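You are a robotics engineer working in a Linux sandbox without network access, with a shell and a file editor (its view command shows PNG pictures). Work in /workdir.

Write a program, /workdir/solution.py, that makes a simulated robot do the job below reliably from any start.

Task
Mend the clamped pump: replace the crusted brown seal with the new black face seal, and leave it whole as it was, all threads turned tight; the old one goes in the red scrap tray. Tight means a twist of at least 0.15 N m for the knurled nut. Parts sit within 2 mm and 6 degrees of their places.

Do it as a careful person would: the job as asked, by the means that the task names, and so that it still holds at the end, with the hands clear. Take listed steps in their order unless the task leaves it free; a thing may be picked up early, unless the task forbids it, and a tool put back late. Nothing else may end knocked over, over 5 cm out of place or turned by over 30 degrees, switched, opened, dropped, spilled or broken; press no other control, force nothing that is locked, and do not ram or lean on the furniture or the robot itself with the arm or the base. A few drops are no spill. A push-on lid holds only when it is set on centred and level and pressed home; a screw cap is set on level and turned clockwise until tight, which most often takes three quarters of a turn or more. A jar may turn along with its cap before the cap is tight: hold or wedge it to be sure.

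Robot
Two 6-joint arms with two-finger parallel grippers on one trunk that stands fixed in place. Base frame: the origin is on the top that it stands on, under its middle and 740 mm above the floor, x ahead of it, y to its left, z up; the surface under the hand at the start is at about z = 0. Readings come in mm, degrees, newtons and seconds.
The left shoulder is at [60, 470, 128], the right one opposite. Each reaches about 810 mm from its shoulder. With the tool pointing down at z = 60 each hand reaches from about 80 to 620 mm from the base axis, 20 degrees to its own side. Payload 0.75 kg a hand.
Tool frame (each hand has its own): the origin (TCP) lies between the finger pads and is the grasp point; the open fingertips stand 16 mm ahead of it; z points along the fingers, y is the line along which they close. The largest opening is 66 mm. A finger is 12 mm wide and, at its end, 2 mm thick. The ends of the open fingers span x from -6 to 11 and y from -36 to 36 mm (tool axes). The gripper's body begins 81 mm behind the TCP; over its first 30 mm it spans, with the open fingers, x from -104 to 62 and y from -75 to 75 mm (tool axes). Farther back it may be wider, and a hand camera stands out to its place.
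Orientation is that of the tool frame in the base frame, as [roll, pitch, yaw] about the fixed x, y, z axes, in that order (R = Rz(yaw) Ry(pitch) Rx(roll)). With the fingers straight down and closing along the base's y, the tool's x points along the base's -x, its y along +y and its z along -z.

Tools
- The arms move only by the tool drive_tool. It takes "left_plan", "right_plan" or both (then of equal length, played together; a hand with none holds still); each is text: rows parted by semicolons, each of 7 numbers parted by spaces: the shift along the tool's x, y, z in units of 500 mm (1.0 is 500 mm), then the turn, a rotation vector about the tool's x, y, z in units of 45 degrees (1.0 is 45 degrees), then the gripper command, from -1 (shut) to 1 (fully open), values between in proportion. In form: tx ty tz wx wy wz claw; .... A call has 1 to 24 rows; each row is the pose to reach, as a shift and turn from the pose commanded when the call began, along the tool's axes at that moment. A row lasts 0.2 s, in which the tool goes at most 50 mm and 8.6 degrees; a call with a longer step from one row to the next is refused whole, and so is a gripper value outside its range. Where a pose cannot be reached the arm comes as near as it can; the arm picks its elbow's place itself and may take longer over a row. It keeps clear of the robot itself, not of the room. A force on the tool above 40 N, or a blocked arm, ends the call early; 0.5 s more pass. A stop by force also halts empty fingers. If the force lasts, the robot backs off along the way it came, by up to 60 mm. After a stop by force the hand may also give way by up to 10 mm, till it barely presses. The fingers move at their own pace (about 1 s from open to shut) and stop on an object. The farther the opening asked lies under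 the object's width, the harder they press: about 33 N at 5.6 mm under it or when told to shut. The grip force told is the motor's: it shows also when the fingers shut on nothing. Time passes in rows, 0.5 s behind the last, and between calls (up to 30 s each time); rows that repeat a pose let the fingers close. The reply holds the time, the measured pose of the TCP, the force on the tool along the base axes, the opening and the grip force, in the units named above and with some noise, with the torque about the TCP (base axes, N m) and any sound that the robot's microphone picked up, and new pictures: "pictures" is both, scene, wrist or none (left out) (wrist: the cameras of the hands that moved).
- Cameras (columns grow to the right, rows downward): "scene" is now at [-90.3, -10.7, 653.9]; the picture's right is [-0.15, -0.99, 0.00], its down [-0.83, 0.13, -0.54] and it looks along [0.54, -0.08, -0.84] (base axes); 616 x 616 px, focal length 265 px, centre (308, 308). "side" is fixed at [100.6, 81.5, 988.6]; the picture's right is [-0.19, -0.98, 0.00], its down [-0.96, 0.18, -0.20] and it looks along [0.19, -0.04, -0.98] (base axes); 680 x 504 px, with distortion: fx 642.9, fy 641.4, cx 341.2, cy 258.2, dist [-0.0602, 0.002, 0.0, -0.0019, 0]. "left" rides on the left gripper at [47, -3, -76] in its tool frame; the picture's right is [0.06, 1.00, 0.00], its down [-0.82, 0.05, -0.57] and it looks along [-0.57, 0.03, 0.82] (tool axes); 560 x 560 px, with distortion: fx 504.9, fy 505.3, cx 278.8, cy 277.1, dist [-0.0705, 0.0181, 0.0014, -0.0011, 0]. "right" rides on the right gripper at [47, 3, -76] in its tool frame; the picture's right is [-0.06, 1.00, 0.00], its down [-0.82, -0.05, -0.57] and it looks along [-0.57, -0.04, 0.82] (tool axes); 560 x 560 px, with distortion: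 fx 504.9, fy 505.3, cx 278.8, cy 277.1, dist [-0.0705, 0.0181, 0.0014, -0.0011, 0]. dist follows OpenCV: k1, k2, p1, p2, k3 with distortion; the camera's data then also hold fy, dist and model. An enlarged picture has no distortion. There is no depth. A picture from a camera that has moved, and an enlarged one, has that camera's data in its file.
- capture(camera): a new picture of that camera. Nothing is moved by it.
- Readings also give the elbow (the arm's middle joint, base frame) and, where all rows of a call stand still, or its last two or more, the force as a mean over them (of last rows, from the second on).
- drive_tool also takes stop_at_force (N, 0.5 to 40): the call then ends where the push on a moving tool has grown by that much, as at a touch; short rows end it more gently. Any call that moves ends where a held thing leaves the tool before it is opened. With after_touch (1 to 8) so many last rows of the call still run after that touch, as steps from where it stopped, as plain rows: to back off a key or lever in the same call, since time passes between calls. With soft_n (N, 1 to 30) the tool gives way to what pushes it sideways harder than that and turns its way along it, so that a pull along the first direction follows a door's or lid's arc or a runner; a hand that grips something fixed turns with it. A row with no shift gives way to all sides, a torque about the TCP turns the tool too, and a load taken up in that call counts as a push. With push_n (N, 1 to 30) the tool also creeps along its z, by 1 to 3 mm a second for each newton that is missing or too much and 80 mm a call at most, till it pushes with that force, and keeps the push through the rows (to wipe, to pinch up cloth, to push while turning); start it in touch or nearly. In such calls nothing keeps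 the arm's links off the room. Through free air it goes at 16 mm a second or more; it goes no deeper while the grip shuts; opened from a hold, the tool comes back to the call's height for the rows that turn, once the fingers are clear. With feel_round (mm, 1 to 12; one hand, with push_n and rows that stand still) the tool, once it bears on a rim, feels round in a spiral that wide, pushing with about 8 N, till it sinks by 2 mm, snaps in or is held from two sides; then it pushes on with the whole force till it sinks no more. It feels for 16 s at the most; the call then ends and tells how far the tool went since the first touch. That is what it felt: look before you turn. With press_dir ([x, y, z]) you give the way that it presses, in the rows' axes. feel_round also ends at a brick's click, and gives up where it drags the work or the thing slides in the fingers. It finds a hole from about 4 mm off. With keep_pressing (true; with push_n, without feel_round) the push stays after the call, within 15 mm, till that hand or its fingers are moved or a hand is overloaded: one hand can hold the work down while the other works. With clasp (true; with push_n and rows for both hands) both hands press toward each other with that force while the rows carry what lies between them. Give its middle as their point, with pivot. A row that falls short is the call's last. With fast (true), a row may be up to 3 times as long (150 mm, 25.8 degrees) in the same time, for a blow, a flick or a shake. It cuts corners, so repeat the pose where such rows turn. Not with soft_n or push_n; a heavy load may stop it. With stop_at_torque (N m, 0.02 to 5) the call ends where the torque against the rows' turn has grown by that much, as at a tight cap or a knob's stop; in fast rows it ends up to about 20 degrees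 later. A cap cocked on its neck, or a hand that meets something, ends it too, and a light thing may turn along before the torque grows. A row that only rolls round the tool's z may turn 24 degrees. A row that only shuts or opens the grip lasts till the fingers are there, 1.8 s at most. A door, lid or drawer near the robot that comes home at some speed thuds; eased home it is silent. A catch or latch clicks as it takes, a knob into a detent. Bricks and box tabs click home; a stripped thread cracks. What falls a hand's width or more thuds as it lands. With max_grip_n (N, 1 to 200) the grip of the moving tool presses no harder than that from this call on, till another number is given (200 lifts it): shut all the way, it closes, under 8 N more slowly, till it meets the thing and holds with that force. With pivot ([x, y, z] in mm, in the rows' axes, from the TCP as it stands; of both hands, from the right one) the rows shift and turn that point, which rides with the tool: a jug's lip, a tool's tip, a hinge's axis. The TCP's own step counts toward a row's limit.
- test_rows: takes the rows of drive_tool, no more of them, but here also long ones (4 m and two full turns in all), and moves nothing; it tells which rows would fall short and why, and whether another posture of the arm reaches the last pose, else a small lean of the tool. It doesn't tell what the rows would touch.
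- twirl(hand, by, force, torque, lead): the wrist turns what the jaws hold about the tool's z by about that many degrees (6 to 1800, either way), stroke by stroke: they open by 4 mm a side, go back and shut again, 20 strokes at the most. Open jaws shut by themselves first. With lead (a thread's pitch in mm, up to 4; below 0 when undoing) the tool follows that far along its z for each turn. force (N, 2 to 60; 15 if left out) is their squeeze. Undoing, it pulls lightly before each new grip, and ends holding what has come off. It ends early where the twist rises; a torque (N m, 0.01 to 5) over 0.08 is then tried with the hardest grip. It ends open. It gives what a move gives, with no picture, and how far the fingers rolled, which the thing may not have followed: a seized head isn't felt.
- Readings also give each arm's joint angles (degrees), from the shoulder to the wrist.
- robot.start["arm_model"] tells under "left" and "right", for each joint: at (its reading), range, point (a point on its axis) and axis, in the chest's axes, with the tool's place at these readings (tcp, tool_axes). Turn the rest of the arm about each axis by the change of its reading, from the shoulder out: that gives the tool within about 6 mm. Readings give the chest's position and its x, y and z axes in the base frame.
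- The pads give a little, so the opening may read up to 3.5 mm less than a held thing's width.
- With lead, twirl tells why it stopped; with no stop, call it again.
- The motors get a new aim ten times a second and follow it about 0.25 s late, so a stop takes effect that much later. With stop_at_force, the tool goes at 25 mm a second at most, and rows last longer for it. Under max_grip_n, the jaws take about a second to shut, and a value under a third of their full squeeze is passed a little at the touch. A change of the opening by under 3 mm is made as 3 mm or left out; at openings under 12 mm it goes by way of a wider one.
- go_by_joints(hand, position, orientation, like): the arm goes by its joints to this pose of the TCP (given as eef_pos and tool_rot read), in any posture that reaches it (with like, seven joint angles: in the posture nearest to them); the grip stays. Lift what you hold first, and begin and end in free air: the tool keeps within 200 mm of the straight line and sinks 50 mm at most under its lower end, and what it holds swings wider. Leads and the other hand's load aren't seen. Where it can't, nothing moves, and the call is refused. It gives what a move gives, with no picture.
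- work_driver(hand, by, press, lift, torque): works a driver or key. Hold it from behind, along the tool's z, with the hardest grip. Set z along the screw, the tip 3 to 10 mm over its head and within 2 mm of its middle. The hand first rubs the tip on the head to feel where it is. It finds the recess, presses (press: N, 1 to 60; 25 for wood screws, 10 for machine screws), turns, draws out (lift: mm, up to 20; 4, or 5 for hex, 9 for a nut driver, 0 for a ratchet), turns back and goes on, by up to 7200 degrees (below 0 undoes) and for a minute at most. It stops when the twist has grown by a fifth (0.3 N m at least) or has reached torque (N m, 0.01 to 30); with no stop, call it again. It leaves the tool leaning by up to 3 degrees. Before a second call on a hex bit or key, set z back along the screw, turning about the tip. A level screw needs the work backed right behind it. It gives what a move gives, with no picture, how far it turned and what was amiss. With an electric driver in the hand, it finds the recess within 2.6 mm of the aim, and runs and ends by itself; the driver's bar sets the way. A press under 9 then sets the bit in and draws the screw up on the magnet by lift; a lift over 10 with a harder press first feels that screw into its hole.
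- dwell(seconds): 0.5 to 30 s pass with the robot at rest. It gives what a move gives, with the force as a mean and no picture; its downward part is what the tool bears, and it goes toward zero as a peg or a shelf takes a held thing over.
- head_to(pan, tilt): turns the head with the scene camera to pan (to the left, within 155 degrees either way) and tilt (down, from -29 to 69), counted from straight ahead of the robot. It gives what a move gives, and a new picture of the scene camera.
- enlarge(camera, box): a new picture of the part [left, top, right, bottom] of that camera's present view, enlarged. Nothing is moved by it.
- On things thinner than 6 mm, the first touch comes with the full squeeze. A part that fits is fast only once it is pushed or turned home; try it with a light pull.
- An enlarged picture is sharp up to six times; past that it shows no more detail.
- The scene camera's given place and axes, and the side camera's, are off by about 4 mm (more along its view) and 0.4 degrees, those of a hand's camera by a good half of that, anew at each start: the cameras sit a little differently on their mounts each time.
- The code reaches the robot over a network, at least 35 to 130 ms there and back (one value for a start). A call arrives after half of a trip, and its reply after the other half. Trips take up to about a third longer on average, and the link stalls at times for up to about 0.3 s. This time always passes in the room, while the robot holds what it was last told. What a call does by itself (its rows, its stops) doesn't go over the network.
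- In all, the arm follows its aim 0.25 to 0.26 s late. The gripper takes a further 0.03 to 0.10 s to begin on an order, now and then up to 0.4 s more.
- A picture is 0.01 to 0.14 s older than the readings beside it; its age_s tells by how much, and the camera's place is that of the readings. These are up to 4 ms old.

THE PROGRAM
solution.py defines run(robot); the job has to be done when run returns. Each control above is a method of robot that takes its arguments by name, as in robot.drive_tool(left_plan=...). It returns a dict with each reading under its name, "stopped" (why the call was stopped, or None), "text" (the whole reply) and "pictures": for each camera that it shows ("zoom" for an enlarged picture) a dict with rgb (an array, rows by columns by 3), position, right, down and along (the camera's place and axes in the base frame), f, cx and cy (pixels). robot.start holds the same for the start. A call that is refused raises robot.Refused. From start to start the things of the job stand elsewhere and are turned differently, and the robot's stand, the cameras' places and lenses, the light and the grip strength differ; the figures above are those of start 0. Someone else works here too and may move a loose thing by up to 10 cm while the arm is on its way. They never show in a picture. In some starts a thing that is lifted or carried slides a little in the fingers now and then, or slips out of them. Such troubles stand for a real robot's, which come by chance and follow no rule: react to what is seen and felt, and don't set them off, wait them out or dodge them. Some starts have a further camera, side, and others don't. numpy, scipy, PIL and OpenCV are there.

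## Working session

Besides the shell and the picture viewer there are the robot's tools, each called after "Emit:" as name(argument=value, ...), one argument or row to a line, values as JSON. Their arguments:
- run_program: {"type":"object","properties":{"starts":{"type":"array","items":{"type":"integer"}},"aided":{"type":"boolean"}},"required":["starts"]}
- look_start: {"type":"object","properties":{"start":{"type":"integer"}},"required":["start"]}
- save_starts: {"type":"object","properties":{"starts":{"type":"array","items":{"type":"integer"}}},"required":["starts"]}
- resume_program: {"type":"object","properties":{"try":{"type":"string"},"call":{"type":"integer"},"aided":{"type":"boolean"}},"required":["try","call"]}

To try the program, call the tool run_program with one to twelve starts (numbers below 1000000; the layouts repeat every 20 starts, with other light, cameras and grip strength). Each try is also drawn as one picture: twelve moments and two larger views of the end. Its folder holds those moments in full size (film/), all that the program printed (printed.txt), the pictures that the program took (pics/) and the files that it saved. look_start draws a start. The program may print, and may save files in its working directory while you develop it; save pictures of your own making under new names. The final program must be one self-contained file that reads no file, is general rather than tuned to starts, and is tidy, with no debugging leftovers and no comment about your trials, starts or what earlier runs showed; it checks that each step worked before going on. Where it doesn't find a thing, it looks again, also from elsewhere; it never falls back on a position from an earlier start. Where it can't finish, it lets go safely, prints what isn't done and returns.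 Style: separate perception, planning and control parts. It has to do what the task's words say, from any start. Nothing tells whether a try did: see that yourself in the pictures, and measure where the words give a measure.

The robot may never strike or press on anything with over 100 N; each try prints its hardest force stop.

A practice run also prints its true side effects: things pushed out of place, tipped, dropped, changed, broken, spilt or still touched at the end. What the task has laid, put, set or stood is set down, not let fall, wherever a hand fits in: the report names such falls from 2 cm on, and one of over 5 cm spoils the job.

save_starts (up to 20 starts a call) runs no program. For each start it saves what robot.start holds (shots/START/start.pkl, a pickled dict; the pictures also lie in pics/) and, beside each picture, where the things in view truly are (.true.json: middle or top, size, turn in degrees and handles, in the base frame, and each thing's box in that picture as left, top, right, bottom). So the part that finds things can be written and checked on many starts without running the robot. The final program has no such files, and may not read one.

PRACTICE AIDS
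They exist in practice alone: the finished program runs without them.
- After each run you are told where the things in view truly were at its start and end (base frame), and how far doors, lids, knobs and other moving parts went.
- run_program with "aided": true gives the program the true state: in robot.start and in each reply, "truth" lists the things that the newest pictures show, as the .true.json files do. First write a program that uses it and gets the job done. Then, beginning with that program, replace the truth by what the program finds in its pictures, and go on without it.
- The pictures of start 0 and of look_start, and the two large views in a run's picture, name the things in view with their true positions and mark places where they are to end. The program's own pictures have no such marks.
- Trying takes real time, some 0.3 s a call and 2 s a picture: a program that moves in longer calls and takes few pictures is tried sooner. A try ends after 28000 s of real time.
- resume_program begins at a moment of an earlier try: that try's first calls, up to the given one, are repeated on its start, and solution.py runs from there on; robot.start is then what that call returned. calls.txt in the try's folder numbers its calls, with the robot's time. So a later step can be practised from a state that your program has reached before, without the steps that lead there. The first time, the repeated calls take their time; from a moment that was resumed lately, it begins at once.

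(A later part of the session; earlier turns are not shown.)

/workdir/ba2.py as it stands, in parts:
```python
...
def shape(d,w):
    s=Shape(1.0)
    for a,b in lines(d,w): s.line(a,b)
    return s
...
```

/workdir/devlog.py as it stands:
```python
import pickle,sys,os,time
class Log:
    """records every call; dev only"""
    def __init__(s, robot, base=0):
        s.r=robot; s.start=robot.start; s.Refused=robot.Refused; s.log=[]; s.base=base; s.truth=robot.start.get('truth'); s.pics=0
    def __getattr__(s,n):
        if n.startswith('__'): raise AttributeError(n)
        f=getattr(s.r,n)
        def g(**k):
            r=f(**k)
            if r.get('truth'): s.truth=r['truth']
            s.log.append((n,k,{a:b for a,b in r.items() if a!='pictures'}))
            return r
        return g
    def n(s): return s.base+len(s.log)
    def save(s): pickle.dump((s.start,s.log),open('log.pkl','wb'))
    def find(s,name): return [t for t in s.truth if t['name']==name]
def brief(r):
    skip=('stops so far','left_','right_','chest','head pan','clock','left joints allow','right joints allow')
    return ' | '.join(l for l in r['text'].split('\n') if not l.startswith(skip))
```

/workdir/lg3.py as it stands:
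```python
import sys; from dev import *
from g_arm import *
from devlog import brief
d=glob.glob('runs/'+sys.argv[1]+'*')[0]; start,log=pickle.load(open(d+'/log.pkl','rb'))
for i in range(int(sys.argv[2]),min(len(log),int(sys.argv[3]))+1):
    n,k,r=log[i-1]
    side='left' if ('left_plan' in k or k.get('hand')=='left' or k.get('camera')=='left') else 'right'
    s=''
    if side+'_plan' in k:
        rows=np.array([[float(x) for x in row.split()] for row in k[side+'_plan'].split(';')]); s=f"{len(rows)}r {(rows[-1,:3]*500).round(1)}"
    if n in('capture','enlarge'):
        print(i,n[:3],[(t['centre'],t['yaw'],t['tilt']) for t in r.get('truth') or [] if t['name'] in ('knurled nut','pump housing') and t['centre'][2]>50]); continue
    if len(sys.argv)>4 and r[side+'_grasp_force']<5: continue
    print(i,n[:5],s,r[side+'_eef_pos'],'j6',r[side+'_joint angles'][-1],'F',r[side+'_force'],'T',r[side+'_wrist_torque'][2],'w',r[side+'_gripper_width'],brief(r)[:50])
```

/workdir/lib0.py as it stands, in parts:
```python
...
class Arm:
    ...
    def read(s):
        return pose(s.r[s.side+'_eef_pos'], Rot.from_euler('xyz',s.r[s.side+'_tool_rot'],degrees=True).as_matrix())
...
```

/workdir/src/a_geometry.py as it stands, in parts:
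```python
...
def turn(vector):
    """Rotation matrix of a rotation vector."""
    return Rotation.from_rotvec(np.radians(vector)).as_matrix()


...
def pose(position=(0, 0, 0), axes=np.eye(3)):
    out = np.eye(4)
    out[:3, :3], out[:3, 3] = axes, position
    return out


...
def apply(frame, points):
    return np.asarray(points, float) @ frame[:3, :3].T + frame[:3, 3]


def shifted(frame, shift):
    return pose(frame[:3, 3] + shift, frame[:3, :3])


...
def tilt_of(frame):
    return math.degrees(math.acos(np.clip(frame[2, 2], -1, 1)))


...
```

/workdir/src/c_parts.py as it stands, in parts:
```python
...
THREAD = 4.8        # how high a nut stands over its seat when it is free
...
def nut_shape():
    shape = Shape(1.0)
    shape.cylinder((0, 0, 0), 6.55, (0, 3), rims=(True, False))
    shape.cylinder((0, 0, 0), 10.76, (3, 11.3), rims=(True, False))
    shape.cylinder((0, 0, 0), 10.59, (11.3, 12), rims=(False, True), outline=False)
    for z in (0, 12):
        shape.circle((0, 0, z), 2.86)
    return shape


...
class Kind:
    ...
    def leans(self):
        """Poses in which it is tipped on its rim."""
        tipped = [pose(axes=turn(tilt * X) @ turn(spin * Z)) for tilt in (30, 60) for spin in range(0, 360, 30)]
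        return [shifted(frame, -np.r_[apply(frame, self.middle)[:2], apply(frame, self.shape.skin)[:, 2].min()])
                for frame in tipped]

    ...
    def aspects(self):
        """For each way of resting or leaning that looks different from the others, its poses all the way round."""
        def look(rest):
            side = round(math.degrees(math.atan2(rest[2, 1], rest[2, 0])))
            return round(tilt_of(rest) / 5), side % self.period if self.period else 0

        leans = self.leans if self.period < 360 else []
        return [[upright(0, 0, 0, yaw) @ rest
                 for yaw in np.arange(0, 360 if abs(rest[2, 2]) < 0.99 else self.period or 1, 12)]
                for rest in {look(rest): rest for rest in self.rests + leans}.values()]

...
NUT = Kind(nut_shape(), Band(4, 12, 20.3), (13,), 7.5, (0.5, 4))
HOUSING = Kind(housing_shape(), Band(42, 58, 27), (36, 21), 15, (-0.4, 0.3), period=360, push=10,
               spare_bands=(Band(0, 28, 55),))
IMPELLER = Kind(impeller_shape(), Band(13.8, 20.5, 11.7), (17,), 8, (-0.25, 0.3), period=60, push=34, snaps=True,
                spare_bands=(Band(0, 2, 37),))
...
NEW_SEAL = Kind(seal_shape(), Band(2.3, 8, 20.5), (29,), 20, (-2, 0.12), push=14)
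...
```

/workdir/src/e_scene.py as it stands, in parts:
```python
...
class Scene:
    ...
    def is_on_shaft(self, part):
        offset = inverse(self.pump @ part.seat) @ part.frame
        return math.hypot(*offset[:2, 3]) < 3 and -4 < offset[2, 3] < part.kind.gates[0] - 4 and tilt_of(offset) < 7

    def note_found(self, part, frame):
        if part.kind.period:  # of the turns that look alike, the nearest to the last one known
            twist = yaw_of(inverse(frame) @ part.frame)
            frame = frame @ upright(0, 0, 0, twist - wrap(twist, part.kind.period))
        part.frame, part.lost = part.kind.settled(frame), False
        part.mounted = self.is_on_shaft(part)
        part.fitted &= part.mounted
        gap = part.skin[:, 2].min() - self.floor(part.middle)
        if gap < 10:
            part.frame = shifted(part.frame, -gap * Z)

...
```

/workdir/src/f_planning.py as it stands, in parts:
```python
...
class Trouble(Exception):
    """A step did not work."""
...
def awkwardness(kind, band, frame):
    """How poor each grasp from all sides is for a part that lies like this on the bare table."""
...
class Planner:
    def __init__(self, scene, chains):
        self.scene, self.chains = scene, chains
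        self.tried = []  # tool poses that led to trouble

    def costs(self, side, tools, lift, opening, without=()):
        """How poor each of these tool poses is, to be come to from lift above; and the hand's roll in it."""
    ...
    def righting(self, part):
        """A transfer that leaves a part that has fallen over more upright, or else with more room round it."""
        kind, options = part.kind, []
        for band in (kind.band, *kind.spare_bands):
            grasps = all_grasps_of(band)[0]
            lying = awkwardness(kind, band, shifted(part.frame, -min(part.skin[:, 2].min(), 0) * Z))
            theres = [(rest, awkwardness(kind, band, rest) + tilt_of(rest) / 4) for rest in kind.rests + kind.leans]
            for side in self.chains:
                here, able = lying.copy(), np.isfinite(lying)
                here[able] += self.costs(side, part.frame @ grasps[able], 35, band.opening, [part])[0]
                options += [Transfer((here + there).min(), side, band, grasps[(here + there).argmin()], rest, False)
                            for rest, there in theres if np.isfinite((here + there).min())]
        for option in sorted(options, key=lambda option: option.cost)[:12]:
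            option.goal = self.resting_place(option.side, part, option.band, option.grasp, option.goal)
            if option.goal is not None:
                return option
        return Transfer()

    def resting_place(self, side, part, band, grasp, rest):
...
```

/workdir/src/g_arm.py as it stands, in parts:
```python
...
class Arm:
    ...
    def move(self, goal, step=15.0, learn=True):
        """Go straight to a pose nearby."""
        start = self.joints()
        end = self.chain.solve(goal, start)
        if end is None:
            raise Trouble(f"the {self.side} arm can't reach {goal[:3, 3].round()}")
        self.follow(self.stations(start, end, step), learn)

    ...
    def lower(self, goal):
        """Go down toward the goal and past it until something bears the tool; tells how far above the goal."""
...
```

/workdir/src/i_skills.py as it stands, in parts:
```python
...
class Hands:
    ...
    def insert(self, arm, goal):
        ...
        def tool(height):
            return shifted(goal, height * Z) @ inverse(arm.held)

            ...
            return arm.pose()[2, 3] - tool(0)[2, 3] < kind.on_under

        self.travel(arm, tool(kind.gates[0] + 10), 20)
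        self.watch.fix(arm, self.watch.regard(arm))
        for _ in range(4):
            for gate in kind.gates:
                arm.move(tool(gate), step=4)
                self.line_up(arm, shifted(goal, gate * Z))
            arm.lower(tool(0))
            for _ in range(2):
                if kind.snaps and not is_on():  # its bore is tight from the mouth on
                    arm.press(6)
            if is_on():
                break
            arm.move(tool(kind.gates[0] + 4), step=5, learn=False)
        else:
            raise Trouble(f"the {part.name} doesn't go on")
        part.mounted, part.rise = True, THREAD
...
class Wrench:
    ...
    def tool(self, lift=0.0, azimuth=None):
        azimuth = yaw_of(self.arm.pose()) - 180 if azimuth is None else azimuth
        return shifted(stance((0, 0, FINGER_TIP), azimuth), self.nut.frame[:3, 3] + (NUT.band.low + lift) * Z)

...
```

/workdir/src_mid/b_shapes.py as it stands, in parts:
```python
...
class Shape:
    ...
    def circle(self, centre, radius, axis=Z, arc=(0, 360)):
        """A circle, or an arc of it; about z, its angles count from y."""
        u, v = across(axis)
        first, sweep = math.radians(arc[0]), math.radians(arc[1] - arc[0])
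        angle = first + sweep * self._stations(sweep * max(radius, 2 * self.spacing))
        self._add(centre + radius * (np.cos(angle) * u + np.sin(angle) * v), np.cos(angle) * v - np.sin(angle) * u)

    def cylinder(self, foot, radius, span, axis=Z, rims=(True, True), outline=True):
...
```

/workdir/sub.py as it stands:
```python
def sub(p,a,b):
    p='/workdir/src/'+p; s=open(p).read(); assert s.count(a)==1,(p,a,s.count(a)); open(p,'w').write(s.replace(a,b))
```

```bash
cd /workdir && python3 - <<'E'
from sub import sub
sub('c_parts.py','''    shape.cylinder((0, 0, 0), 6.55, (0, 3), rims=(True, False))
''','''    shape.cylinder((0, 0, 0), 6.55, (0, 3))
''')
sub('c_parts.py','''    for z in (0, 12):
        shape.circle((0, 0, z), 2.86)
''','''    shape.circle((0, 0, 0), 3.75)
    shape.circle((0, 0, 12), 2.86)
''')
E
grep -h "righting" runs/02[0-9]*/notes.txt | cut -c1-200; grep -H "seek.*tilt 1[0-9][0-9]" runs/0*/notes.txt | cut -c1-200
```

```text
475 825  righting housing 90 [155.2  -30.23  32.27] left 5.5 Band(low=42, high=58, width=27) 0 [  77.56 -124.04    0.  ] lean 40 50
434 766  righting impeller 93 [124.65  66.29  24.13]  inf None
438 766  righting impeller 93 [124.65  66.29  24.13]  inf None
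442 766  righting impeller 93 [124.65  66.29  24.13]  inf None
446 766  righting impeller 93 [124.65  66.29  24.13]  inf None
298 518  righting new seal 168 [227.23 109.52   8.27] left 35.6 Band(low=2.3, high=8, width=20.5) 122 [241.18 224.53  13.54] lean 32 38
311 548  righting new seal 180 [228.78 112.07   6.68] left 35.7 Band(low=2.3, high=8, width=20.5) 122 [239.97 224.69  13.54] lean 15 43
329 581  righting new seal 180 [225.2  109.88   7.43] left 32.2 Band(low=2.3, high=8, width=20.5) 90 [239.97 225.52  10.97] lean 35 55
360 645  righting new seal 174 [239.97 207.77   7.53] left 30.2 Band(low=2.3, high=8, width=20.5) 90 [222.73 264.79  10.97] lean 56 40
374 682  righting new seal 180 [240.55 207.36   6.68] left 29.8 Band(low=2.3, high=8, width=20.5) 90 [214.67 258.57  10.97] lean 50 40
387 717  righting new seal 174 [240.72 207.71   7.51] left 27.8 Band(low=2.3, high=8, width=20.5) 90 [214.67 258.57  10.97] lean 29 55
417 777  righting new seal 90 [223.01 256.21  11.  ] left 10.3 Band(low=2.3, high=8, width=20.5) 0 [180.02 300.03   0.  ] lean 50 40
333 614  righting impeller 103 [214.77  17.51  22.99]  inf None
337 614  righting impeller 103 [214.77  17.51  22.99]  inf None
341 614  righting impeller 103 [214.77  17.51  22.99]  inf None
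345 614  righting impeller 103 [214.77  17.51  22.99]  inf None
349 614  righting impeller 103 [214.77  17.51  22.99]  inf None
306 535  righting new seal 122 [423.93  62.43  10.65] left 35.5 Band(low=2.3, high=8, width=20.5) 122 [378.78 104.54  13.54] lean 33 33
229 485  righting housing 134 [ 77.4  167.73  30.25] left 24.5 Band(low=0, high=28, width=55) 90 [285.58 372.61  43.41] lean 20 25
254 533  righting housing 90 [259.81 363.52  40.35] left 5.3 Band(low=42, high=58, width=27) 0 [124.72 259.91   0.  ] lean 40 50
310 697  righting impeller 141 [101.01  90.76  15.68] right 27.0 Band(low=0, high=2, width=37) 103 [125.09 -41.38  18.93] lean 21 17
337 749  righting impeller 103 [124.17 -35.25  17.69] left 26.2 Band(low=0, high=2, width=37) 103 [ 74.91 121.38  18.93] lean 2 2
356 793  righting impeller 106 [120.24 -33.64  27.15] right 27.9 Band(low=0, high=2, width=37) 93 [201.38 -85.24  19.06] lean 4 19
379 853  righting impeller 93 [ 11.87 -40.52  18.83]  inf None
383 853  righting impeller 93 [ 11.87 -40.52  18.83]  inf None
387 853  righting impeller 93 [ 11.87 -40.52  18.83]  inf None
370 706  righting housing 121 [235.78 -15.82  32.38] left 26.1 Band(low=0, high=28, width=55) 90 [193.58  72.38  27.94] lean 17 16
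386 737  righting housing 121 [230.32 -13.72  31.56] right 26.9 Band(low=0, high=28, width=55) 90 [146.58  52.41  27.94] lean 7 35
397 778  righting housing 121 [240.48 -15.96  32.32] right 27.4 Band(low=0, high=28, width=55) 90 [186.58  72.41  27.94] lean 10 40
424 835  righting housing 90 [183.27 101.5   32.2 ] left 5.3 Band(low=42, high=58, width=27) 0 [104.13 202.28   0.  ] lean 55 35
469 1028  righting housing 121 [-108.92  277.35   32.32] left 26.2 Band(low=0, high=28, width=55) 90 [227.59 326.58  27.94] lean 17 16
436 780  righting housing 57 [71.71 38.56 36.56] left 1.9 Band(low=42, high=58, width=27) 0 [ 84.53 158.69   0.  ] lean 27 30
369 658  righting impeller 103 [ 2.67 99.93 17.67] left 28.5 Band(low=0, high=2, width=37) 103 [ 75.42 122.61  18.93] lean 22 22
398 725  righting impeller 103 [ 81.03 116.42  17.67] left 11.4 Band(low=0, high=2, width=37) 30 [138.62 162.33   9.49] lean 18 55
635 1150  righting right nut 180 [206.71 -16.54   5.09] left 47.9 Band(low=4, high=12, width=20.3) 180 [160.03  20.04  12.  ] lean 15 15
667 1219  righting right nut 180 [161.7   18.55   5.09] left 47.7 Band(low=4, high=12, width=20.3) 180 [119.99 -19.95  12.  ] lean 15 15
703 1294  righting right nut 180 [120.92 -19.25   5.09] left 47.0 Band(low=4, high=12, width=20.3) 180 [160.01  19.95  12.  ] lean 0 0
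299 548  righting new seal 171 [ 47.43 287.3    7.89] left 28.1 Band(low=2.3, high=8, width=20.5) 90 [ 94.68 241.46  10.97] lean 31 50
333 620  righting new seal 98 [ 98.9  236.23  11.31] left 18.5 Band(low=2.3, high=8, width=20.5) 30 [157.36 219.29   4.96] lean 20 51
481 912  righting housing 90 [287.07 391.73  32.27] left 5.2 Band(low=42, high=58, width=27) 0 [341.31 564.53   0.  ] lean 45 45
497 940  righting housing 90 [287.16 390.09  32.93] left 6.6 Band(low=42, high=58, width=27) 0 [335.96 562.44   0.  ] lean 45 45
227 503  righting housing 90 [73.8  31.36 32.2 ] left 5.7 Band(low=42, high=58, width=27) 0 [  75.28 -119.91    0.  ] lean 45 45
258 479  righting old seal 180 [254.46  13.97   6.68] left 36.6 Band(low=2.3, high=8, width=20.7) 122 [315.96  82.36  13.54] lean 10 48
284 533  righting old seal 180 [330.33  73.97   6.68] left 36.8 Band(low=2.3, high=8, width=20.7) 122 [318.77 164.53  13.54] lean 10 48
311 593  righting old seal 130 [321.56 157.27  10.65] left 27.5 Band(low=2.3, high=8, width=20.7) 90 [277.23 204.77  10.97] lean 17 55
370 742  righting old seal 90 [302.23 198.85  11.  ] left 17.9 Band(low=2.3, high=8, width=20.7) 30 [260.72 242.64   4.96] lean 16 55
388 775  righting old seal 90 [302.6  199.76   8.  ] left 22.2 Band(low=2.3, high=8, width=20.7) 60 [258.75 235.4    8.59] lean 0 33
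419 796  righting housing 90 [146.83  86.72  32.2 ] right 6.6 Band(low=42, high=58, width=27) 0 [ 80.09 204.72   0.  ] lean 40 50
219 433  righting housing 134 [110.77 274.32  30.17] left 24.8 Band(low=0, high=28, width=55) 90 [241.76 331.55  43.41] lean 11 35
245 486  righting housing 134 [254.09 374.2   30.17] left 24.8 Band(low=0, high=28, width=55) 90 [376.24 404.25  43.41] lean 25 20
273 566  righting housing 134 [426.03 464.44  30.25] left 25.2 Band(low=0, high=28, width=55) 90 [301.2  421.45  43.41] lean 7 40
301 649  righting housing 134 [333.12 380.56  30.25] left 25.6 Band(low=0, high=28, width=55) 90 [247.39 525.58  43.41] lean 6 45
342 810  righting housing 140 [230.18 476.    31.76] left 19.6 Band(low=0, high=28, width=55) 60 [240.09 386.86  42.4 ] lean 41 40
382 925  righting housing 90 [237.97 362.55  49.28] left 10.4 Band(low=42, high=58, width=27) 30 [132.95 272.83  19.43] lean 10 50
502 1585  righting impeller 121 [189.88 118.9  108.25] left 13.9 Band(low=0, high=2, width=37) 30 [ 97.37 220.68   9.06] lean 37 55
517 1640  righting impeller 69 [137.1  112.17  19.62] left 15.5 Band(low=0, high=2, width=37) 30 [ 97.36 220.71   9.49] lean 13 50
442 806  righting housing 121 [299.81  95.6   32.32] left 31.0 Band(low=0, high=28, width=55) 90 [185.14  15.84  27.94] lean 18 18
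469 865  righting housing 90 [200.38  38.8   32.2 ] left 5.5 Band(low=42, high=58, width=27) 0 [203.4  163.27   0.  ] lean 40 50
357 673  righting housing 50 [320.62 -63.49 110.75] right 1.8 Band(low=42, high=58, width=27) 0 [202.44 -55.96   0.  ] lean 25 25
353 606  righting impeller 141 [205.06  13.49  15.65] right 20.7 Band(low=0, high=2, width=37) 60 [156.66 -43.32  16.44] lean 26 55
196 366  righting right nut 158 [340.15  71.04   8.73] right 48.2 Band(low=4, high=12, width=20.3) 180 [300.    20.05  12.  ] lean 27 5
263 535  righting housing 134 [165.77 159.24  30.17] left 24.4 Band(low=0, high=28, width=55) 90 [150.94  67.03  43.41] lean 25 20
292 594  righting housing 134 [172.09  12.93  30.17] right 24.5 Band(low=0, high=28, width=55) 90 [132.71 -74.48  43.41] lean 20 25
314 698  righting housing 134 [138.71 -43.56  30.17] right 24.8 Band(low=0, high=28, width=55) 90 [  98.24 -131.55   43.41] lean 25 20
341 792  righting housing 90 [ 100.25 -158.15   40.22] right 10.9 Band(low=42, high=58, width=27) 30 [ 188.64 -265.65   13.86] lean 20 41
runs/027_start75/notes.txt:295 512   seek new seal [230.62 109.15   0.  ] 8 found [227.23 109.52   8.27] tilt 168 mounted False
runs/027_start75/notes.txt:308 541   seek new seal [227.23 109.52   0.  ] 7 found [228.78 112.07   6.68] tilt 180 mounted False
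runs/027_start75/notes.txt:360 645   seek new seal [238.89 208.     0.  ] 4 found [239.97 207.77   7.53] tilt 174 mounted False
runs/027_start75/notes.txt:371 676   seek new seal [239.97 207.77   0.  ] 4 found [240.55 207.36   6.68] tilt 180 mounted False
runs/027_start75/notes.txt:384 711   seek new seal [240.55 207.36   0.  ] 4 found [240.72 207.71   7.51] tilt 174 mounted False
runs/027_start76/notes.txt:329 601   seek impeller [237.4  -17.88   5.3 ] 13 found [214.77  17.51  22.99] tilt 103 mounted False
runs/027_start77/notes.txt:303 528   seek new seal [427.96  61.12   0.  ] 8 found [423.93  62.43  10.65] tilt 122 mounted False
runs/027_start79/notes.txt:225 453   seek housing [ 77.96 155.77   0.  ] 6 found [ 77.4  167.73  30.25] tilt 134 mounted False
runs/027_start79/notes.txt:307 685   seek impeller [103.29  89.84   0.  ] 8 found [101.01  90.76  15.68] tilt 141 mounted False
runs/027_start79/notes.txt:337 749   seek impeller [123.63 -38.43   0.  ] 4 found [124.17 -35.25  17.69] tilt 103 mounted False
runs/027_start80/notes.txt:367 684   seek housing [246.61 -32.66   0.  ] 6 found [235.78 -15.82  32.38] tilt 121 mounted False
runs/027_start80/notes.txt:394 757   seek housing [230.32 -13.72   0.  ] 8 found [240.48 -15.96  32.32] tilt 121 mounted False
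runs/027_start80/notes.txt:469 1028   seek housing [-56. 260.   0.] 10 found [-108.92  277.35   32.32] tilt 121 mounted False
runs/029_start113/notes.txt:366 648   seek impeller [-0.77 93.82  0.  ] 2 found [ 2.63 99.91 15.06] tilt 101 sure True
runs/029_start113/notes.txt:398 725   seek impeller [ 80.55 112.43   0.  ] 4 found [ 81.01 116.38  15.5 ] tilt 102 sure True
runs/029_start113/notes.txt:628 1127   seek right nut [204.64 -18.16   0.  ] 4 found [205.8  -18.15   6.09] tilt 179 sure False
runs/029_start113/notes.txt:632 1141   seek right nut [205.8  -18.15  -0.12] 1 found [206.71 -16.54   4.97] tilt 179 sure True
runs/029_start113/notes.txt:663 1204   seek right nut [159.41  16.62   0.  ] 4 found [160.68  16.87   5.8 ] tilt 179 sure False
runs/029_start113/notes.txt:667 1219   seek right nut [160.68  16.87  -0.41] 1 found [161.7   18.55   4.14] tilt 179 sure True
runs/029_start113/notes.txt:698 1279   seek right nut [118.57 -21.52   0.  ] 4 found [120.51 -20.85   5.11] tilt 179 sure False
runs/029_start113/notes.txt:703 1294   seek right nut [120.51 -20.85  -1.1 ] 1 found [120.92 -19.25   4.2 ] tilt 179 sure True
runs/029_start114/notes.txt:295 534   seek new seal [ 50.47 289.6    0.  ] 4 found [ 47.43 287.3    5.24] tilt 171 sure True
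runs/029_start116/notes.txt:254 461   seek old seal [225.44  -5.91   5.3 ] 16 found [254.46  13.97   7.15] tilt 178 sure True
runs/029_start116/notes.txt:284 533   seek old seal [330.72  73.2    0.  ] 4 found [330.33  73.97   6.77] tilt 175 sure True
runs/029_start116/notes.txt:311 593   seek old seal [322.32 156.97   0.  ] 4 found [321.56 157.27   9.98] tilt 130 sure True
runs/029_start119/notes.txt:212 377   seek housing [113.34 261.65   0.  ] 5 found [110.99 274.35  26.72] tilt 133 sure False
runs/029_start119/notes.txt:215 410   seek housing [110.99 274.35  -1.57] 1 found [110.77 274.32  26.78] tilt 134 sure True
runs/029_start119/notes.txt:245 486   seek housing [257.62 363.36   0.  ] 5 found [254.09 374.2   28.77] tilt 135 sure True
runs/029_start119/notes.txt:273 566   seek housing [429.8  473.21   0.  ] 6 found [426.03 464.44  32.15] tilt 134 sure True
runs/029_start119/notes.txt:301 649   seek housing [337.05 386.81   0.  ] 6 found [333.12 380.56  29.98] tilt 135 sure True
runs/029_start119/notes.txt:336 758   seek housing [234.51 480.67   0.  ] 9 found [229.9  476.33  31.89] tilt 140 sure False
runs/029_start119/notes.txt:339 792   seek housing [229.9  476.33   3.6 ] 1 found [230.18 476.    31.5 ] tilt 140 sure True
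runs/029_start119/notes.txt:496 1552   seek impeller [192.69 101.99  86.  ] 14 found [180.58 107.77 106.35] tilt 139 sure False
runs/029_start119/notes.txt:499 1574   seek impeller [180.58 107.77 100.93] 1 found [189.83 118.88 108.27] tilt 121 sure False
runs/029_start120/notes.txt:439 771   seek housing [305.76  79.11   0.  ] 12 found [299.81  95.6   32.12] tilt 121 sure True
runs/029_start122/notes.txt:350 593   seek impeller [209.61  14.9    0.  ] 5 found [205.02  13.51  13.84] tilt 144 sure True
runs/029_start123/notes.txt:177 323   seek right nut [342.16  73.34   0.  ] 11 found [339.61  71.68   9.49] tilt 158 sure False
runs/029_start123/notes.txt:192 356   seek right nut [339.61  71.68   3.28] 1 found [340.15  71.04   8.23] tilt 158 sure True
runs/029_start123/notes.txt:229 430   seek right nut [301.17  19.81   0.  ] 4 found [301.44  19.86   4.57] tilt 179 sure False
runs/029_start123/notes.txt:257 484   seek housing [165.78 158.47   0.  ] 8 found [165.65 159.15  28.58] tilt 135 sure False
runs/029_start123/notes.txt:260 516   seek housing [165.65 159.15   0.29] 1 found [165.77 159.24  28.48] tilt 135 sure True
runs/029_start123/notes.txt:292 594   seek housing [177.86  30.53   0.  ] 8 found [172.09  12.93  28.59] tilt 135 sure True
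runs/029_start123/notes.txt:311 663   seek housing [142.04 -61.31   0.  ] 10 found [138.71 -43.56  29.82] tilt 135 sure True
```

```bash
cd /workdir && cat > t24.py <<'E'
from dev import *
from f_planning import *
for name,kind in (('nut',NUT),('seal',NEW_SEAL),('imp',IMPELLER),('hous',HOUSING)):
    print(name,sorted({round(tilt_of(r)) for r in kind.rests}))
    def lean(t,s):
        fr=pose(axes=turn(t*X)@turn(s*Z)); return shifted(fr,-np.r_[apply(fr,kind.middle)[:2],apply(fr,kind.shape.skin)[:,2].min()])
    seen=set()
    for r in kind.rests:
        t=round(tilt_of(r))
        if t in seen or t<10: continue
        seen.add(t)
        for band in (kind.band,*kind.spare_bands):
            a=awkwardness(kind,band,r)
            row={}
            for g in kind.rests+[lean(t,s) for t in (30,60,105,120) for s in range(0,360,30)]:
                c=(a+awkwardness(kind,band,g)).min(); k=round(tilt_of(g)); row[k]=min(row.get(k,np.inf),c)
            print('   from',t,band.width,{k:round(v,1) for k,v in sorted(row.items()) if np.isfinite(v)})
E
time python3 t24.py
```

```text
nut [0, 90, 180]
   from 90 20.3 {0: np.float64(4.6), 30: np.float64(2.0), 60: np.float64(0.5), 90: np.float64(0.0), 105: np.float64(0.1), 120: np.float64(0.5), 180: np.float64(6.7)}
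   from 180 20.3 {90: np.float64(6.7), 105: np.float64(5.1), 120: np.float64(4.0), 180: np.float64(2.0)}
seal [0, 90, 122, 180]
   from 90 20.5 {0: np.float64(6.6), 30: np.float64(2.0), 60: np.float64(0.5), 90: np.float64(0.0), 105: np.float64(0.1), 120: np.float64(0.5), 122: np.float64(0.6), 180: np.float64(6.6)}
   from 122 20.5 {30: np.float64(4.8), 60: np.float64(2.1), 90: np.float64(0.6), 105: np.float64(0.2), 120: np.float64(0.0), 122: np.float64(0.0), 180: np.float64(1.9)}
   from 180 20.5 {90: np.float64(6.6), 105: np.float64(3.5), 120: np.float64(2.1), 122: np.float64(1.9), 180: np.float64(0.0)}
imp [0, 93, 103, 141, 146, 180]
   from 93 11.7 {30: np.float64(4.4), 93: np.float64(3.1)}
   from 93 37 {30: np.float64(2.2), 60: np.float64(0.6), 93: np.float64(0.0), 103: np.float64(7.4), 105: np.float64(0.1), 120: np.float64(0.4), 141: np.float64(6.6), 146: np.float64(1.6), 180: np.float64(4.2)}
   from 103 11.7 {}
   from 103 37 {30: np.float64(3.0), 60: np.float64(1.1), 93: np.float64(7.4), 103: np.float64(0.0), 105: np.float64(0.0), 120: np.float64(0.2), 141: np.float64(0.8), 146: np.float64(5.7), 180: np.float64(3.3)}
   from 141 11.7 {}
   from 141 37 {60: np.float64(3.7), 93: np.float64(6.6), 103: np.float64(0.8), 105: np.float64(0.7), 120: np.float64(0.2), 141: np.float64(0.0), 146: np.float64(2.7), 180: np.float64(0.8)}
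   from 146 11.7 {}
   from 146 37 {60: np.float64(4.1), 93: np.float64(1.6), 103: np.float64(5.7), 105: np.float64(0.9), 120: np.float64(0.4), 141: np.float64(2.7), 146: np.float64(0.0), 180: np.float64(0.7)}
   from 180 11.7 {}
   from 180 37 {93: np.float64(4.2), 103: np.float64(3.3), 105: np.float64(3.1), 120: np.float64(2.0), 141: np.float64(0.8), 146: np.float64(0.7), 180: np.float64(0.0)}
hous [0, 55, 57, 90, 121, 134, 141, 146, 180]
   from 55 27 {0: np.float64(1.7), 30: np.float64(0.4), 55: np.float64(0.0), 57: np.float64(7.1), 60: np.float64(0.0)}
   from 55 55 {}
   from 57 27 {0: np.float64(1.9), 30: np.float64(0.5), 55: np.float64(7.1), 57: np.float64(0.2), 60: np.float64(0.1), 90: np.float64(2.7)}
   from 57 55 {}
   from 90 27 {0: np.float64(4.5), 30: np.float64(2.0), 60: np.float64(0.5), 90: np.float64(0.1), 105: np.float64(2.1)}
   from 90 55 {60: np.float64(0.5), 90: np.float64(0.0), 105: np.float64(0.1), 120: np.float64(0.5), 121: np.float64(0.5), 180: np.float64(4.5)}
   from 121 27 {}
   from 121 55 {60: np.float64(2.0), 90: np.float64(0.5), 105: np.float64(0.1), 120: np.float64(0.0), 121: np.float64(0.0), 141: np.float64(5.3), 180: np.float64(2.0)}
   from 134 27 {}
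   from 134 55 {90: np.float64(1.9), 105: np.float64(0.9), 120: np.float64(0.5), 121: np.float64(6.9), 134: np.float64(0.8), 146: np.float64(5.2), 180: np.float64(1.5)}
   from 141 27 {}
   from 141 55 {60: np.float64(3.7), 90: np.float64(1.5), 105: np.float64(0.7), 120: np.float64(0.2), 121: np.float64(5.3), 134: np.float64(7.4), 141: np.float64(0.0), 180: np.float64(0.8)}
   from 146 27 {}
   from 146 55 {105: np.float64(2.9), 120: np.float64(2.4), 134: np.float64(5.2), 146: np.float64(0.4), 180: np.float64(1.0)}
   from 180 27 {}
   from 180 55 {90: np.float64(4.5), 105: np.float64(3.1), 120: np.float64(2.0), 121: np.float64(2.0), 134: np.float64(1.5), 141: np.float64(0.8), 146: np.float64(1.0), 180: np.float64(0.0)}
real	2m6.991s
user	1m46.639s
sys	0m19.149s
```

```bash
cd /workdir && cat runs/029_start122/printed.txt; grep -n "DROP" runs/029_start122/notes.txt; sed -n '/DROP left nut/,$p' runs/029_start122/notes.txt | grep -v "match_any\|polished" | head -50 | cut -c1-200; python3 lg3.py 029_start122 500 640 | grep "cap\|enl" | cut -c1-200 | head -30
```

```text
  the left arm stopped: stopped in row 6 (left hand): the held thing left the tool; the commanded pose is now the measured one
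  injected drop impeller [231.  24.  91.]
  injected
  injected drop left nut [287. 147. 136.]
  injected
  the left arm stopped: stopped in row 6 (left hand): the held thing left the tool; the commanded pose is now the measured one
  the left arm stopped: stopped in row 6 (left hand): the held thing left the tool; the commanded pose is now the measured one
  the left arm stopped: stopped in row 6 (left hand): the held thing left the tool; the commanded pose is now the measured one
  the left arm stopped: stopped in row 6 (left hand): the held thing left the tool; the commanded pose is now the measured one
  the left arm stopped: stopped in row 6 (left hand): the held thing left the tool; the commanded pose is now the measured one
Could not put on the left nut: it didn't work in several tries.
Not done: put on the left nut; run the left nut down; put on the right nut; turn the right nut snug; tighten the left nut; tighten the right nut; check the pump and the tray.
real 1012 cpu 93 calls 576
257:341 579 DROP impeller [230.71  23.57  91.35]
371:465 813 DROP left nut [287.39 147.17 135.87]
465 813 DROP left nut [287.39 147.17 135.87]
467 816   grip 0.0 23.0 34
467 816 TROUBLE injected
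469 822   at left [260. 380. 291.] [-0.1  0.1  0.1]
472 826   at left [275. 170. 212.] [-0.   0.6  0.2]
474 826   seek left nut [288.23 146.52 112.  ] 8 found [288.91 146.93 122.96] tilt 2 sure True
475 835   at left [260. 380. 291.] [-0.4  0.2 -0.4]
477 835  plan left nut left 1.1 final from [288.87 146.96 116.75] to [288.23 146.52 112.  ] az -56 -60 tilt 0
478 839   at left [290. 145. 166.] [-0.4  1.  -0.4]
479 839       fix body 0.76 285 [ 0.43  0.9  -0.85  0.49 -0.26  0.27] 0
479 839       locate nut 0.92 110 [-0.41 -0.1  -0.16  0.76  0.21  0.13] 0
481 842       fix body 0.77 287 [ 0.36 -0.02  0.15  0.07 -0.08 -0.02] 0
481 842       locate nut 0.96 116 [ 0.27  0.42 -0.01  0.81  0.26  0.1 ] 0
484 846   grip 20.0 33.6 -1
485 848    TEXT drive_tool stopped in row 6 (left hand): the held thing left the tool; the commanded pose is now the measured one
486 849 TROUBLE the left arm stopped: stopped in row 6 (left hand): the held thing left the tool; the commanded pose is now the measured one
488 854   at left [260. 380. 291.] [-0.5 -0.7  0.5]
491 858   at left [262. 154. 212.] [ 0.9 -0.4  0.1]
493 858   seek left nut [288.23 146.52 112.  ] 7 found [288.27 146.97 123.23] tilt 2 sure True
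494 866   at left [260. 380. 291.] [-0.3 -1.2  0.2]
496 866  plan left nut left 2.0 final from [288.22 146.99 117.02] to [288.23 146.52 112.  ] az -120 -120 tilt 0
498 873   at left [287. 145. 167.] [ 0.7  1.2 -0. ]
499 873       fix body 0.84 352 [ 0.51 -0.4   0.62 -0.13 -0.3  -0.02] 0
499 873       locate nut 0.97 117 [ 0.08 -0.23 -0.79  0.29 -0.17  0.11] 0
501 875       fix body 0.86 331 [-0.2  -0.01 -0.3  -0.01 -0.01  0.08] 0
501 875       locate nut 0.94 113 [ 0.05  0.12 -0.2   0.21 -0.32  0.05] 0
506 882   grip 20.9 32.9 63
507 884    TEXT drive_tool stopped in row 6 (left hand): the held thing left the tool; the commanded pose is now the measured one
508 885 TROUBLE the left arm stopped: stopped in row 6 (left hand): the held thing left the tool; the commanded pose is now the measured one
511 892   at left [260. 380. 291.] [ 0.5 -0.1 -0.6]
514 898   at left [295. 173. 212.] [ 0.5  0.4 -0.3]
516 898   seek left nut [288.23 146.52 112.  ] 7 found [288.33 147.12 123.65] tilt 3 sure True
517 908   at left [260. 380. 291.] [-0.4 -0.5 -0.3]
519 908  plan left nut left 2.2 final from [288.29 147.15 117.44] to [288.23 146.52 112.  ] az 60 60 tilt 0
521 915   at left [289. 149. 167.] [0.1 0.2 0.1]
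522 915       fix body 0.79 162 [-1.09  0.44 -0.84 -0.06  0.65 -0.03] 0
522 915       locate nut 0.84 100 [ 0.05 -0.03 -0.58 -0.28  0.36  0.08] 0
524 917       fix body 0.76 159 [-0.06  0.03  0.01  0.    0.03 -0.04] 0
524 917       locate nut 0.82 99 [ 0.03  0.45  0.17 -0.87  0.48  0.04] 0
527 921   grip 19.7 33.2 -116
528 923    TEXT drive_tool stopped in row 6 (left hand): the held thing left the tool; the commanded pose is now the measured one
529 924 TROUBLE the left arm stopped: stopped in row 6 (left hand): the held thing left the tool; the commanded pose is now the measured one
532 932   at left [260. 380. 291.] [-1.1  0.  -0.4]
535 937   at left [265. 133. 212.] [0.5 1.  0.8]
537 937   seek left nut [288.23 146.52 112.  ] 7 found [288.52 146.78 123.35] tilt 1 sure True
538 946   at left [260. 380. 291.] [ 1.1  0.1 -0.3]
540 946  plan left nut left 4.8 final from [288.48 146.81 117.14] to [288.23 146.52 112.  ] az 90 90 tilt 0
542 954   at left [288. 149. 167.] [ 0.4 -0.7  0.4]
543 954       fix body 0.88 155 [-0.32 -0.18  0.1  -0.18  0.06 -0.25] 0
543 954       locate nut 0.86 101 [-0.22 -0.12  1.16  1.32 -0.27  0.01] 0
501 cap [([272.0, 99.0, 105.0], -90.0, 0), ([285.0, 146.0, 123.0], -167.0, 0)]
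512 enl [([272.0, 99.0, 105.0], -90.0, 0), ([285.0, 146.0, 123.0], 178.0, 0)]
513 enl [([272.0, 99.0, 105.0], -90.0, 0), ([285.0, 146.0, 123.0], 178.0, 0)]
515 cap [([272.0, 99.0, 105.0], -90.0, 0), ([285.0, 146.0, 123.0], 178.0, 0)]
516 enl [([272.0, 99.0, 105.0], -90.0, 0), ([285.0, 146.0, 123.0], 178.0, 0)]
518 enl [([272.0, 99.0, 105.0], -90.0, 0), ([285.0, 146.0, 123.0], 178.0, 0)]
519 enl [([272.0, 99.0, 105.0], -90.0, 0), ([285.0, 146.0, 123.0], 178.0, 0)]
522 cap [([272.0, 99.0, 105.0], -90.0, 0), ([285.0, 146.0, 123.0], 178.0, 0)]
524 cap [([272.0, 99.0, 105.0], -90.0, 0), ([285.0, 146.0, 123.0], 178.0, 0)]
533 enl [([272.0, 99.0, 105.0], -90.0, 0), ([285.0, 146.0, 123.0], 172.0, 0)]
534 enl [([272.0, 99.0, 105.0], -90.0, 0), ([285.0, 146.0, 123.0], 172.0, 0)]
536 cap [([272.0, 99.0, 105.0], -90.0, 0), ([285.0, 146.0, 123.0], 172.0, 0)]
537 enl [([272.0, 99.0, 105.0], -90.0, 0), ([285.0, 146.0, 123.0], 172.0, 0)]
539 enl [([272.0, 99.0, 105.0], -90.0, 0), ([285.0, 146.0, 123.0], 172.0, 0)]
540 enl [([272.0, 99.0, 105.0], -90.0, 0), ([285.0, 146.0, 123.0], 172.0, 0)]
543 cap [([272.0, 99.0, 105.0], -90.0, 0), ([285.0, 146.0, 123.0], 172.0, 0)]
545 cap [([272.0, 99.0, 105.0], -90.0, 0), ([285.0, 146.0, 123.0], 172.0, 0)]
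556 enl [([272.0, 99.0, 105.0], -90.0, 0), ([285.0, 146.0, 123.0], 157.0, 0)]
557 enl [([272.0, 99.0, 105.0], -90.0, 0), ([285.0, 146.0, 123.0], 157.0, 0)]
560 cap [([272.0, 99.0, 105.0], -90.0, 0), ([285.0, 146.0, 123.0], 157.0, 0)]
561 enl [([272.0, 99.0, 105.0], -90.0, 0), ([285.0, 146.0, 123.0], 157.0, 0)]
564 enl [([272.0, 99.0, 105.0], -90.0, 0), ([285.0, 146.0, 123.0], 157.0, 0)]
565 enl [([272.0, 99.0, 105.0], -90.0, 0), ([285.0, 146.0, 123.0], 157.0, 0)]
567 cap [([272.0, 99.0, 105.0], -90.0, 0), ([285.0, 146.0, 123.0], 157.0, 0)]
569 cap [([272.0, 99.0, 105.0], -90.0, 0), ([285.0, 146.0, 123.0], 157.0, 0)]
```

```bash
cd /workdir && cat runs/029_start115/printed.txt; sed -n '/STEP run_down/,$p' runs/029_start115/notes.txt | grep "STEP\|twist\|gauge\|rise\|TROUBLE\|lower" | tail -90 | cut -c1-100 | awk '{printf "%s | ", $0} NR%4==0{print ""}'
```

```text
  injected drop housing [226.  67. 117.]
  injected
  injected drop left nut [297. 176. 132.]
  injected
The pump is mended.
real 1656 cpu 257 calls 759
527 1025 STEP run_down [] | 532 1034   gauge 5.45 | 538 1046   rise 4.11 | 540 1050   gauge 4.78 | 
546 1060   rise 3.43 | 548 1063   gauge 4.03 | 555 1075   rise 2.74 | 557 1079   gauge 3.22 | 
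563 1089   rise 2.05 | 565 1092   gauge 2.85 | 571 1103   rise 1.37 | 573 1106   gauge 2.13 | 
579 1117   rise 0.68 | 582 1122   gauge 1.62 | 590 1134   rise 0.35 | 591 1136 STEP put_on ['right nut'] | 
614 1171   lower 4.0 [ 0.12 -0.31  4.02 -0.34 -0.06 -0.01] [1.3, 0.3, 2.3] | 618 1175 STEP make_snug [] | 622 1181   gauge 6.25 | 629 1194   rise 4.11 | 
631 1198   gauge 4.67 | 637 1209   rise 3.43 | 640 1214   gauge 4.65 | 647 1226   rise 2.74 | 
649 1230   gauge 3.49 | 655 1241   rise 2.06 | 657 1245   gauge 2.8 | 664 1257   rise 1.37 | 
666 1261   gauge 1.75 | 672 1271   rise 0.68 | 674 1275   gauge 1.01 | 677 1279   twist 0.02 -135 20.7 | 
678 1280   twist 0.06 -115 20.7 | 679 1282   twist 0.06 -95 20.7 | 680 1283   twist 0.01 -75 20.7 | 681 1284   twist 0.1 -55 20.7 | 
682 1285   twist 0.05 -34 20.7 | 683 1287   twist 0.07 -15 20.7 | 684 1288   twist 0.04 5 20.7 | 685 1289   twist 0.02 25 20.7 | 
686 1290   twist 0.02 45 20.7 | 687 1292   twist 0.05 65 20.7 | 688 1293   twist 0.07 85 20.7 | 689 1294   twist 0.03 105 20.7 | 
690 1295   twist 0.06 125 20.7 | 691 1296   twist 0.05 145 20.7 | 693 1299   rise 0.02 | 695 1302   gauge 0.6 | 
699 1308   twist 0.04 -134 19.6 | 700 1309   twist 0.07 -115 19.6 | 701 1310   twist 0.07 -95 19.4 | 702 1312   twist 0.26 -75 19.4 | 
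704 1314   rise -0.16 | 705 1316 STEP tighten ['left nut'] | 710 1326   gauge 1.4 | 713 1330   twist 0.08 -147 19.4 | 
714 1331   twist 0.07 -139 19.4 | 715 1332   twist 0.04 -131 19.4 | 716 1333   twist 0.07 -123 19.4 | 717 1335   twist 0.04 -115 19.4 | 
718 1336   twist 0.1 -107 19.4 | 719 1337   twist 0.07 -99 19.4 | 720 1338   twist 0.09 -91 19.4 | 721 1340   twist 0.09 -83 19.4 | 
722 1341   twist 0.05 -75 19.4 | 723 1342   twist 0.07 -67 19.4 | 724 1343   twist 0.12 -59 19.4 | 725 1344   twist 0.13 -51 19.4 | 
726 1346   twist 0.11 -43 19.4 | 727 1347   twist 0.1 -35 19.4 | 728 1348   twist 0.11 -27 19.4 | 729 1349   twist 0.08 -19 19.4 | 
730 1351   twist 0.15 -11 19.4 | 731 1352   twist 0.1 -3 19.4 | 732 1353   twist 0.18 4 19.4 | 733 1354   twist 0.14 13 19.4 | 
734 1356   twist 0.21 20 19.4 | 735 1357   twist 0.27 28 19.4 | 736 1358   twist 0.29 36 19.4 | 737 1359   twist 0.37 44 19.4 | 
739 1361   rise -0.09 | 740 1363 STEP tighten ['right nut'] | 744 1369   gauge 0.92 | 747 1374   twist 0.31 -147 20.7 | 
749 1376   rise -0.17 | 750 1378 STEP check [] | 
```

```bash
cd /workdir && python3 - <<'E'
from sub import sub
sub('c_parts.py','''        tipped = [pose(axes=turn(tilt * X) @ turn(spin * Z)) for tilt in (30, 60) for spin in range(0, 360, 30)]''',
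'''        tipped = [pose(axes=turn(tilt * X) @ turn(spin * Z)) for tilt in (30, 60, 100) for spin in range(0, 360, 30)]''')
sub('c_parts.py','''        leans = self.leans if self.period < 360 else []''','''        leans = [lean for lean in self.leans if tilt_of(lean) < 90 and self.period < 360]''')
sub('e_scene.py','''        part.mounted = self.is_on_shaft(part)
        part.fitted &= part.mounted
''','''        part.mounted = self.is_on_shaft(part)
        part.fitted &= part.mounted
        if part.kind is NUT and part.mounted and not part.fitted:  # it has fallen onto its thread
            part.fitted, part.rise = True, THREAD
''')
sub('f_planning.py','''        self.tried = []  # tool poses that led to trouble
''','''        self.tried = []          # tool poses that led to trouble
        self.tipped = Counter()  # how often a fallen part was tipped from one tilt to another
''')
sub('f_planning.py','''        kind, options = part.kind, []
        for band''','''        def move(rest):
            return part, round(tilt_of(part.frame) / 15), round(tilt_of(rest))

        kind, options = part.kind, []
        for band''')
sub('f_planning.py','''            theres = [(rest, awkwardness(kind, band, rest) + tilt_of(rest) / 4) for rest in kind.rests + kind.leans]
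''','''            theres = [(rest, awkwardness(kind, band, rest) + tilt_of(rest) / 4 + 3 * self.tipped[move(rest)])
                      for rest in kind.rests + kind.leans]
''')
sub('f_planning.py','''            if option.goal is not None:
                return option
''','''            if option.goal is not None:
                self.tipped[move(option.goal)] += 1
                return option
''')
sub('i_skills.py','''            arm.lower(tool(0))
            for _ in range(2):''','''            if arm.lower(tool(0)) < 1 and kind is NUT:
                arm.move(tool(kind.gates[0] + 4), step=5, learn=False)
                raise Trouble(f"the {part.name} slides over its stud, so it may be upside down")
            for _ in range(2):''')
E
sed -n 1,30p src/a_geometry.py; cat build.sh; grep -h "  lower" runs/02[5-9]*/notes.txt | wc -l; python3 - <<'E'
import glob,re
L=[]
for f in glob.glob('/workdir/runs/02[3-9]*/notes.txt'):
    step=''
    last=None
    for l in open(f):
        if 'STEP' in l: step=l
        if ' plan ' in l: fin='final' in l
        if 'righting' in l or 'DROP' in l: fin=False
        if '  lower' in l and 'put_on' in step and 'nut' in step and fin: L.append(float(l.split()[3]))
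print(sorted(L))
E
```

```text
import itertools
import math
from contextlib import suppress
from dataclasses import dataclass, field
from functools import cached_property, lru_cache, partial

import cv2
import numpy as np
from scipy.spatial import ConvexHull
from scipy.spatial.transform import Rotation

# ======================================================================
# Geometry (millimetres and degrees; a pose is a 4 x 4 matrix)
# ======================================================================

X, Y, Z = np.eye(3)
DOWN = np.diag([-1.0, 1.0, -1.0])  # tool axes with the fingers straight down


def unit(v):
    v = np.asarray(v, float)
    return v / np.maximum(np.linalg.norm(v, axis=-1, keepdims=True), 1e-12)


def turn(vector):
    """Rotation matrix of a rotation vector."""
    return Rotation.from_rotvec(np.radians(vector)).as_matrix()


def turn_vector(matrix):
#!/bin/bash
# build.sh [dev]
cd /workdir; cat src/[a-j]_*.py | grep -v '^from [a-j]_[a-z]* import \*$' > solution.py
[ "$1" = dev ] && cat devtail.py >> solution.py
python3 -m py_compile solution.py && wc -l solution.py
409
[-3.4, -3.3, 2.3, 2.5, 2.8, 2.9, 3.0, 3.2, 3.3, 3.6, 3.8, 3.8, 3.9, 3.9, 3.9, 3.9, 4.0, 4.0, 4.0, 4.0, 4.1, 4.1, 4.2, 4.2, 4.2, 4.2, 4.2, 4.2, 4.2, 4.2, 4.3, 4.3, 4.3, 4.3, 4.3, 4.4, 4.4, 4.4, 4.4, 4.4, 4.4, 4.4, 4.5, 4.5, 4.5, 4.5, 4.5, 4.5, 4.6, 4.6, 4.6, 4.6, 4.7, 4.7, 4.7, 4.7, 4.7, 4.7, 4.8, 4.8, 4.8, 4.8, 4.9, 4.9, 4.9, 4.9, 4.9, 4.9, 4.9, 5.0, 5.0, 5.0, 5.0, 5.1, 5.1, 5.2, 5.2, 5.2, 5.2, 5.2, 5.3, 5.3, 5.4, 5.4, 5.4, 5.5, 5.5, 5.5, 7.8]
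```

```bash
cd /workdir && python3 - <<'E'
from sub import sub
sub('i_skills.py','''arm.lower(tool(0)) < 1 and kind is NUT''','''arm.lower(tool(0)) < 0 and kind is NUT''')
sub('a_geometry.py','''import math
from contextlib''','''import math
from collections import Counter
from contextlib''')
E
sed -n 30,200p src/a_geometry.py; ./build.sh; awk 'length>120{print FILENAME":"FNR": "$0}' src/*.py; python3 -m pyflakes solution.py 2>&1 | head; python3 - <<'E'
import re,ast,collections
s=open('/workdir/solution.py').read()
t=ast.parse(s)
names=[n.name for n in ast.walk(t) if isinstance(n,(ast.FunctionDef,ast.ClassDef))]+[x.id for n in ast.walk(t) if isinstance(n,ast.Assign) for tg in n.targets for x in ast.walk(tg) if isinstance(x,ast.Name)]+[x.attr for n in ast.walk(t) if isinstance(n,ast.Assign) for tg in n.targets for x in ast.walk(tg) if isinstance(x,ast.Attribute)]+[a.arg for n in ast.walk(t) if isinstance(n,ast.FunctionDef) for a in n.args.args]
for n in sorted(set(names)):
    if len(re.findall(r'\b'+n+r'\b',s))<2: print('once',n)
E
```

```text
def turn_vector(matrix):
    return np.degrees(Rotation.from_matrix(matrix[:3, :3]).as_rotvec())


def pose(position=(0, 0, 0), axes=np.eye(3)):
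    out = np.eye(4)
    out[:3, :3], out[:3, 3] = axes, position
    return out


def upright(x, y, z=0.0, yaw=0.0):
    return pose((x, y, z), turn(yaw * Z))


def inverse(frame):
    return pose(-frame[:3, :3].T @ frame[:3, 3], frame[:3, :3].T)


def apply(frame, points):
    return np.asarray(points, float) @ frame[:3, :3].T + frame[:3, 3]


def shifted(frame, shift):
    return pose(frame[:3, 3] + shift, frame[:3, :3])


def difference(goal, frame):
    """Shift and turn, along the outer axes, that take frame to goal."""
    return np.r_[goal[:3, 3] - frame[:3, 3], turn_vector(goal[:3, :3] @ frame[:3, :3].T)]


def nudged(frame, step):
    """The frame after a shift and a turn about its origin, both along the outer axes."""
    return pose(frame[:3, 3] + step[:3], turn(step[3:]) @ frame[:3, :3])


def yaw_of(frame):
    return math.degrees(math.atan2(frame[1, 0], frame[0, 0]))


def levelled(frame, height=0.0):
    return upright(frame[0, 3], frame[1, 3], height, yaw_of(frame))


def tipping(direction, goal=Z):
    """The least rotation that takes one direction to another."""
    return Rotation.align_vectors([goal], [direction])[0].as_matrix()


def tilt_of(frame):
    return math.degrees(math.acos(np.clip(frame[2, 2], -1, 1)))


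def wrap(angle, period=360.0):
    return (angle + period / 2) % period - period / 2


def thinned(points, spacing):
    """These points without those that are near an earlier one."""
    kept = []
    for point in points:
        if all(math.dist(point, other) >= spacing for other in kept):
            kept.append(point)
    return kept


def across(axis):
    """Two unit vectors square to the axis and to each other."""
    first = unit(np.cross(axis, X if abs(axis[0]) < 0.9 else Y))
    return first, np.cross(axis, first)


2083 solution.py
src/e_scene.py:192:             for point in within(400, [patch.mean(0) for patch in patches if len(patch) * CELL ** 2 < 8 * size ** 2])[:3]:
src/f_planning.py:52:                 return joints if (abs(joints - self.limits.mean(1)) < np.ptp(self.limits, axis=1) / 2 - 3).all() else None
src/f_planning.py:159:     lean, slope = np.degrees(np.arccos(np.clip(-tools[:, 2, 2], -1, 1))), np.degrees(np.arcsin(tools[:, 2, 1].clip(-1, 1)))
src/f_planning.py:161:     able[able] = overlap(widened(heights_of(apply(frame, kind.shape.skin)), 2), tools[able], hand_skin(band.opening)) < -0.5
src/g_arm.py:131:                 joints = self.chain.solve(pose(first + share * (last - first), self.chain.pose_at(joints)[:3, :3]), joints)
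python3.13: No module named pyflakes
once __enter__
once __exit__
```

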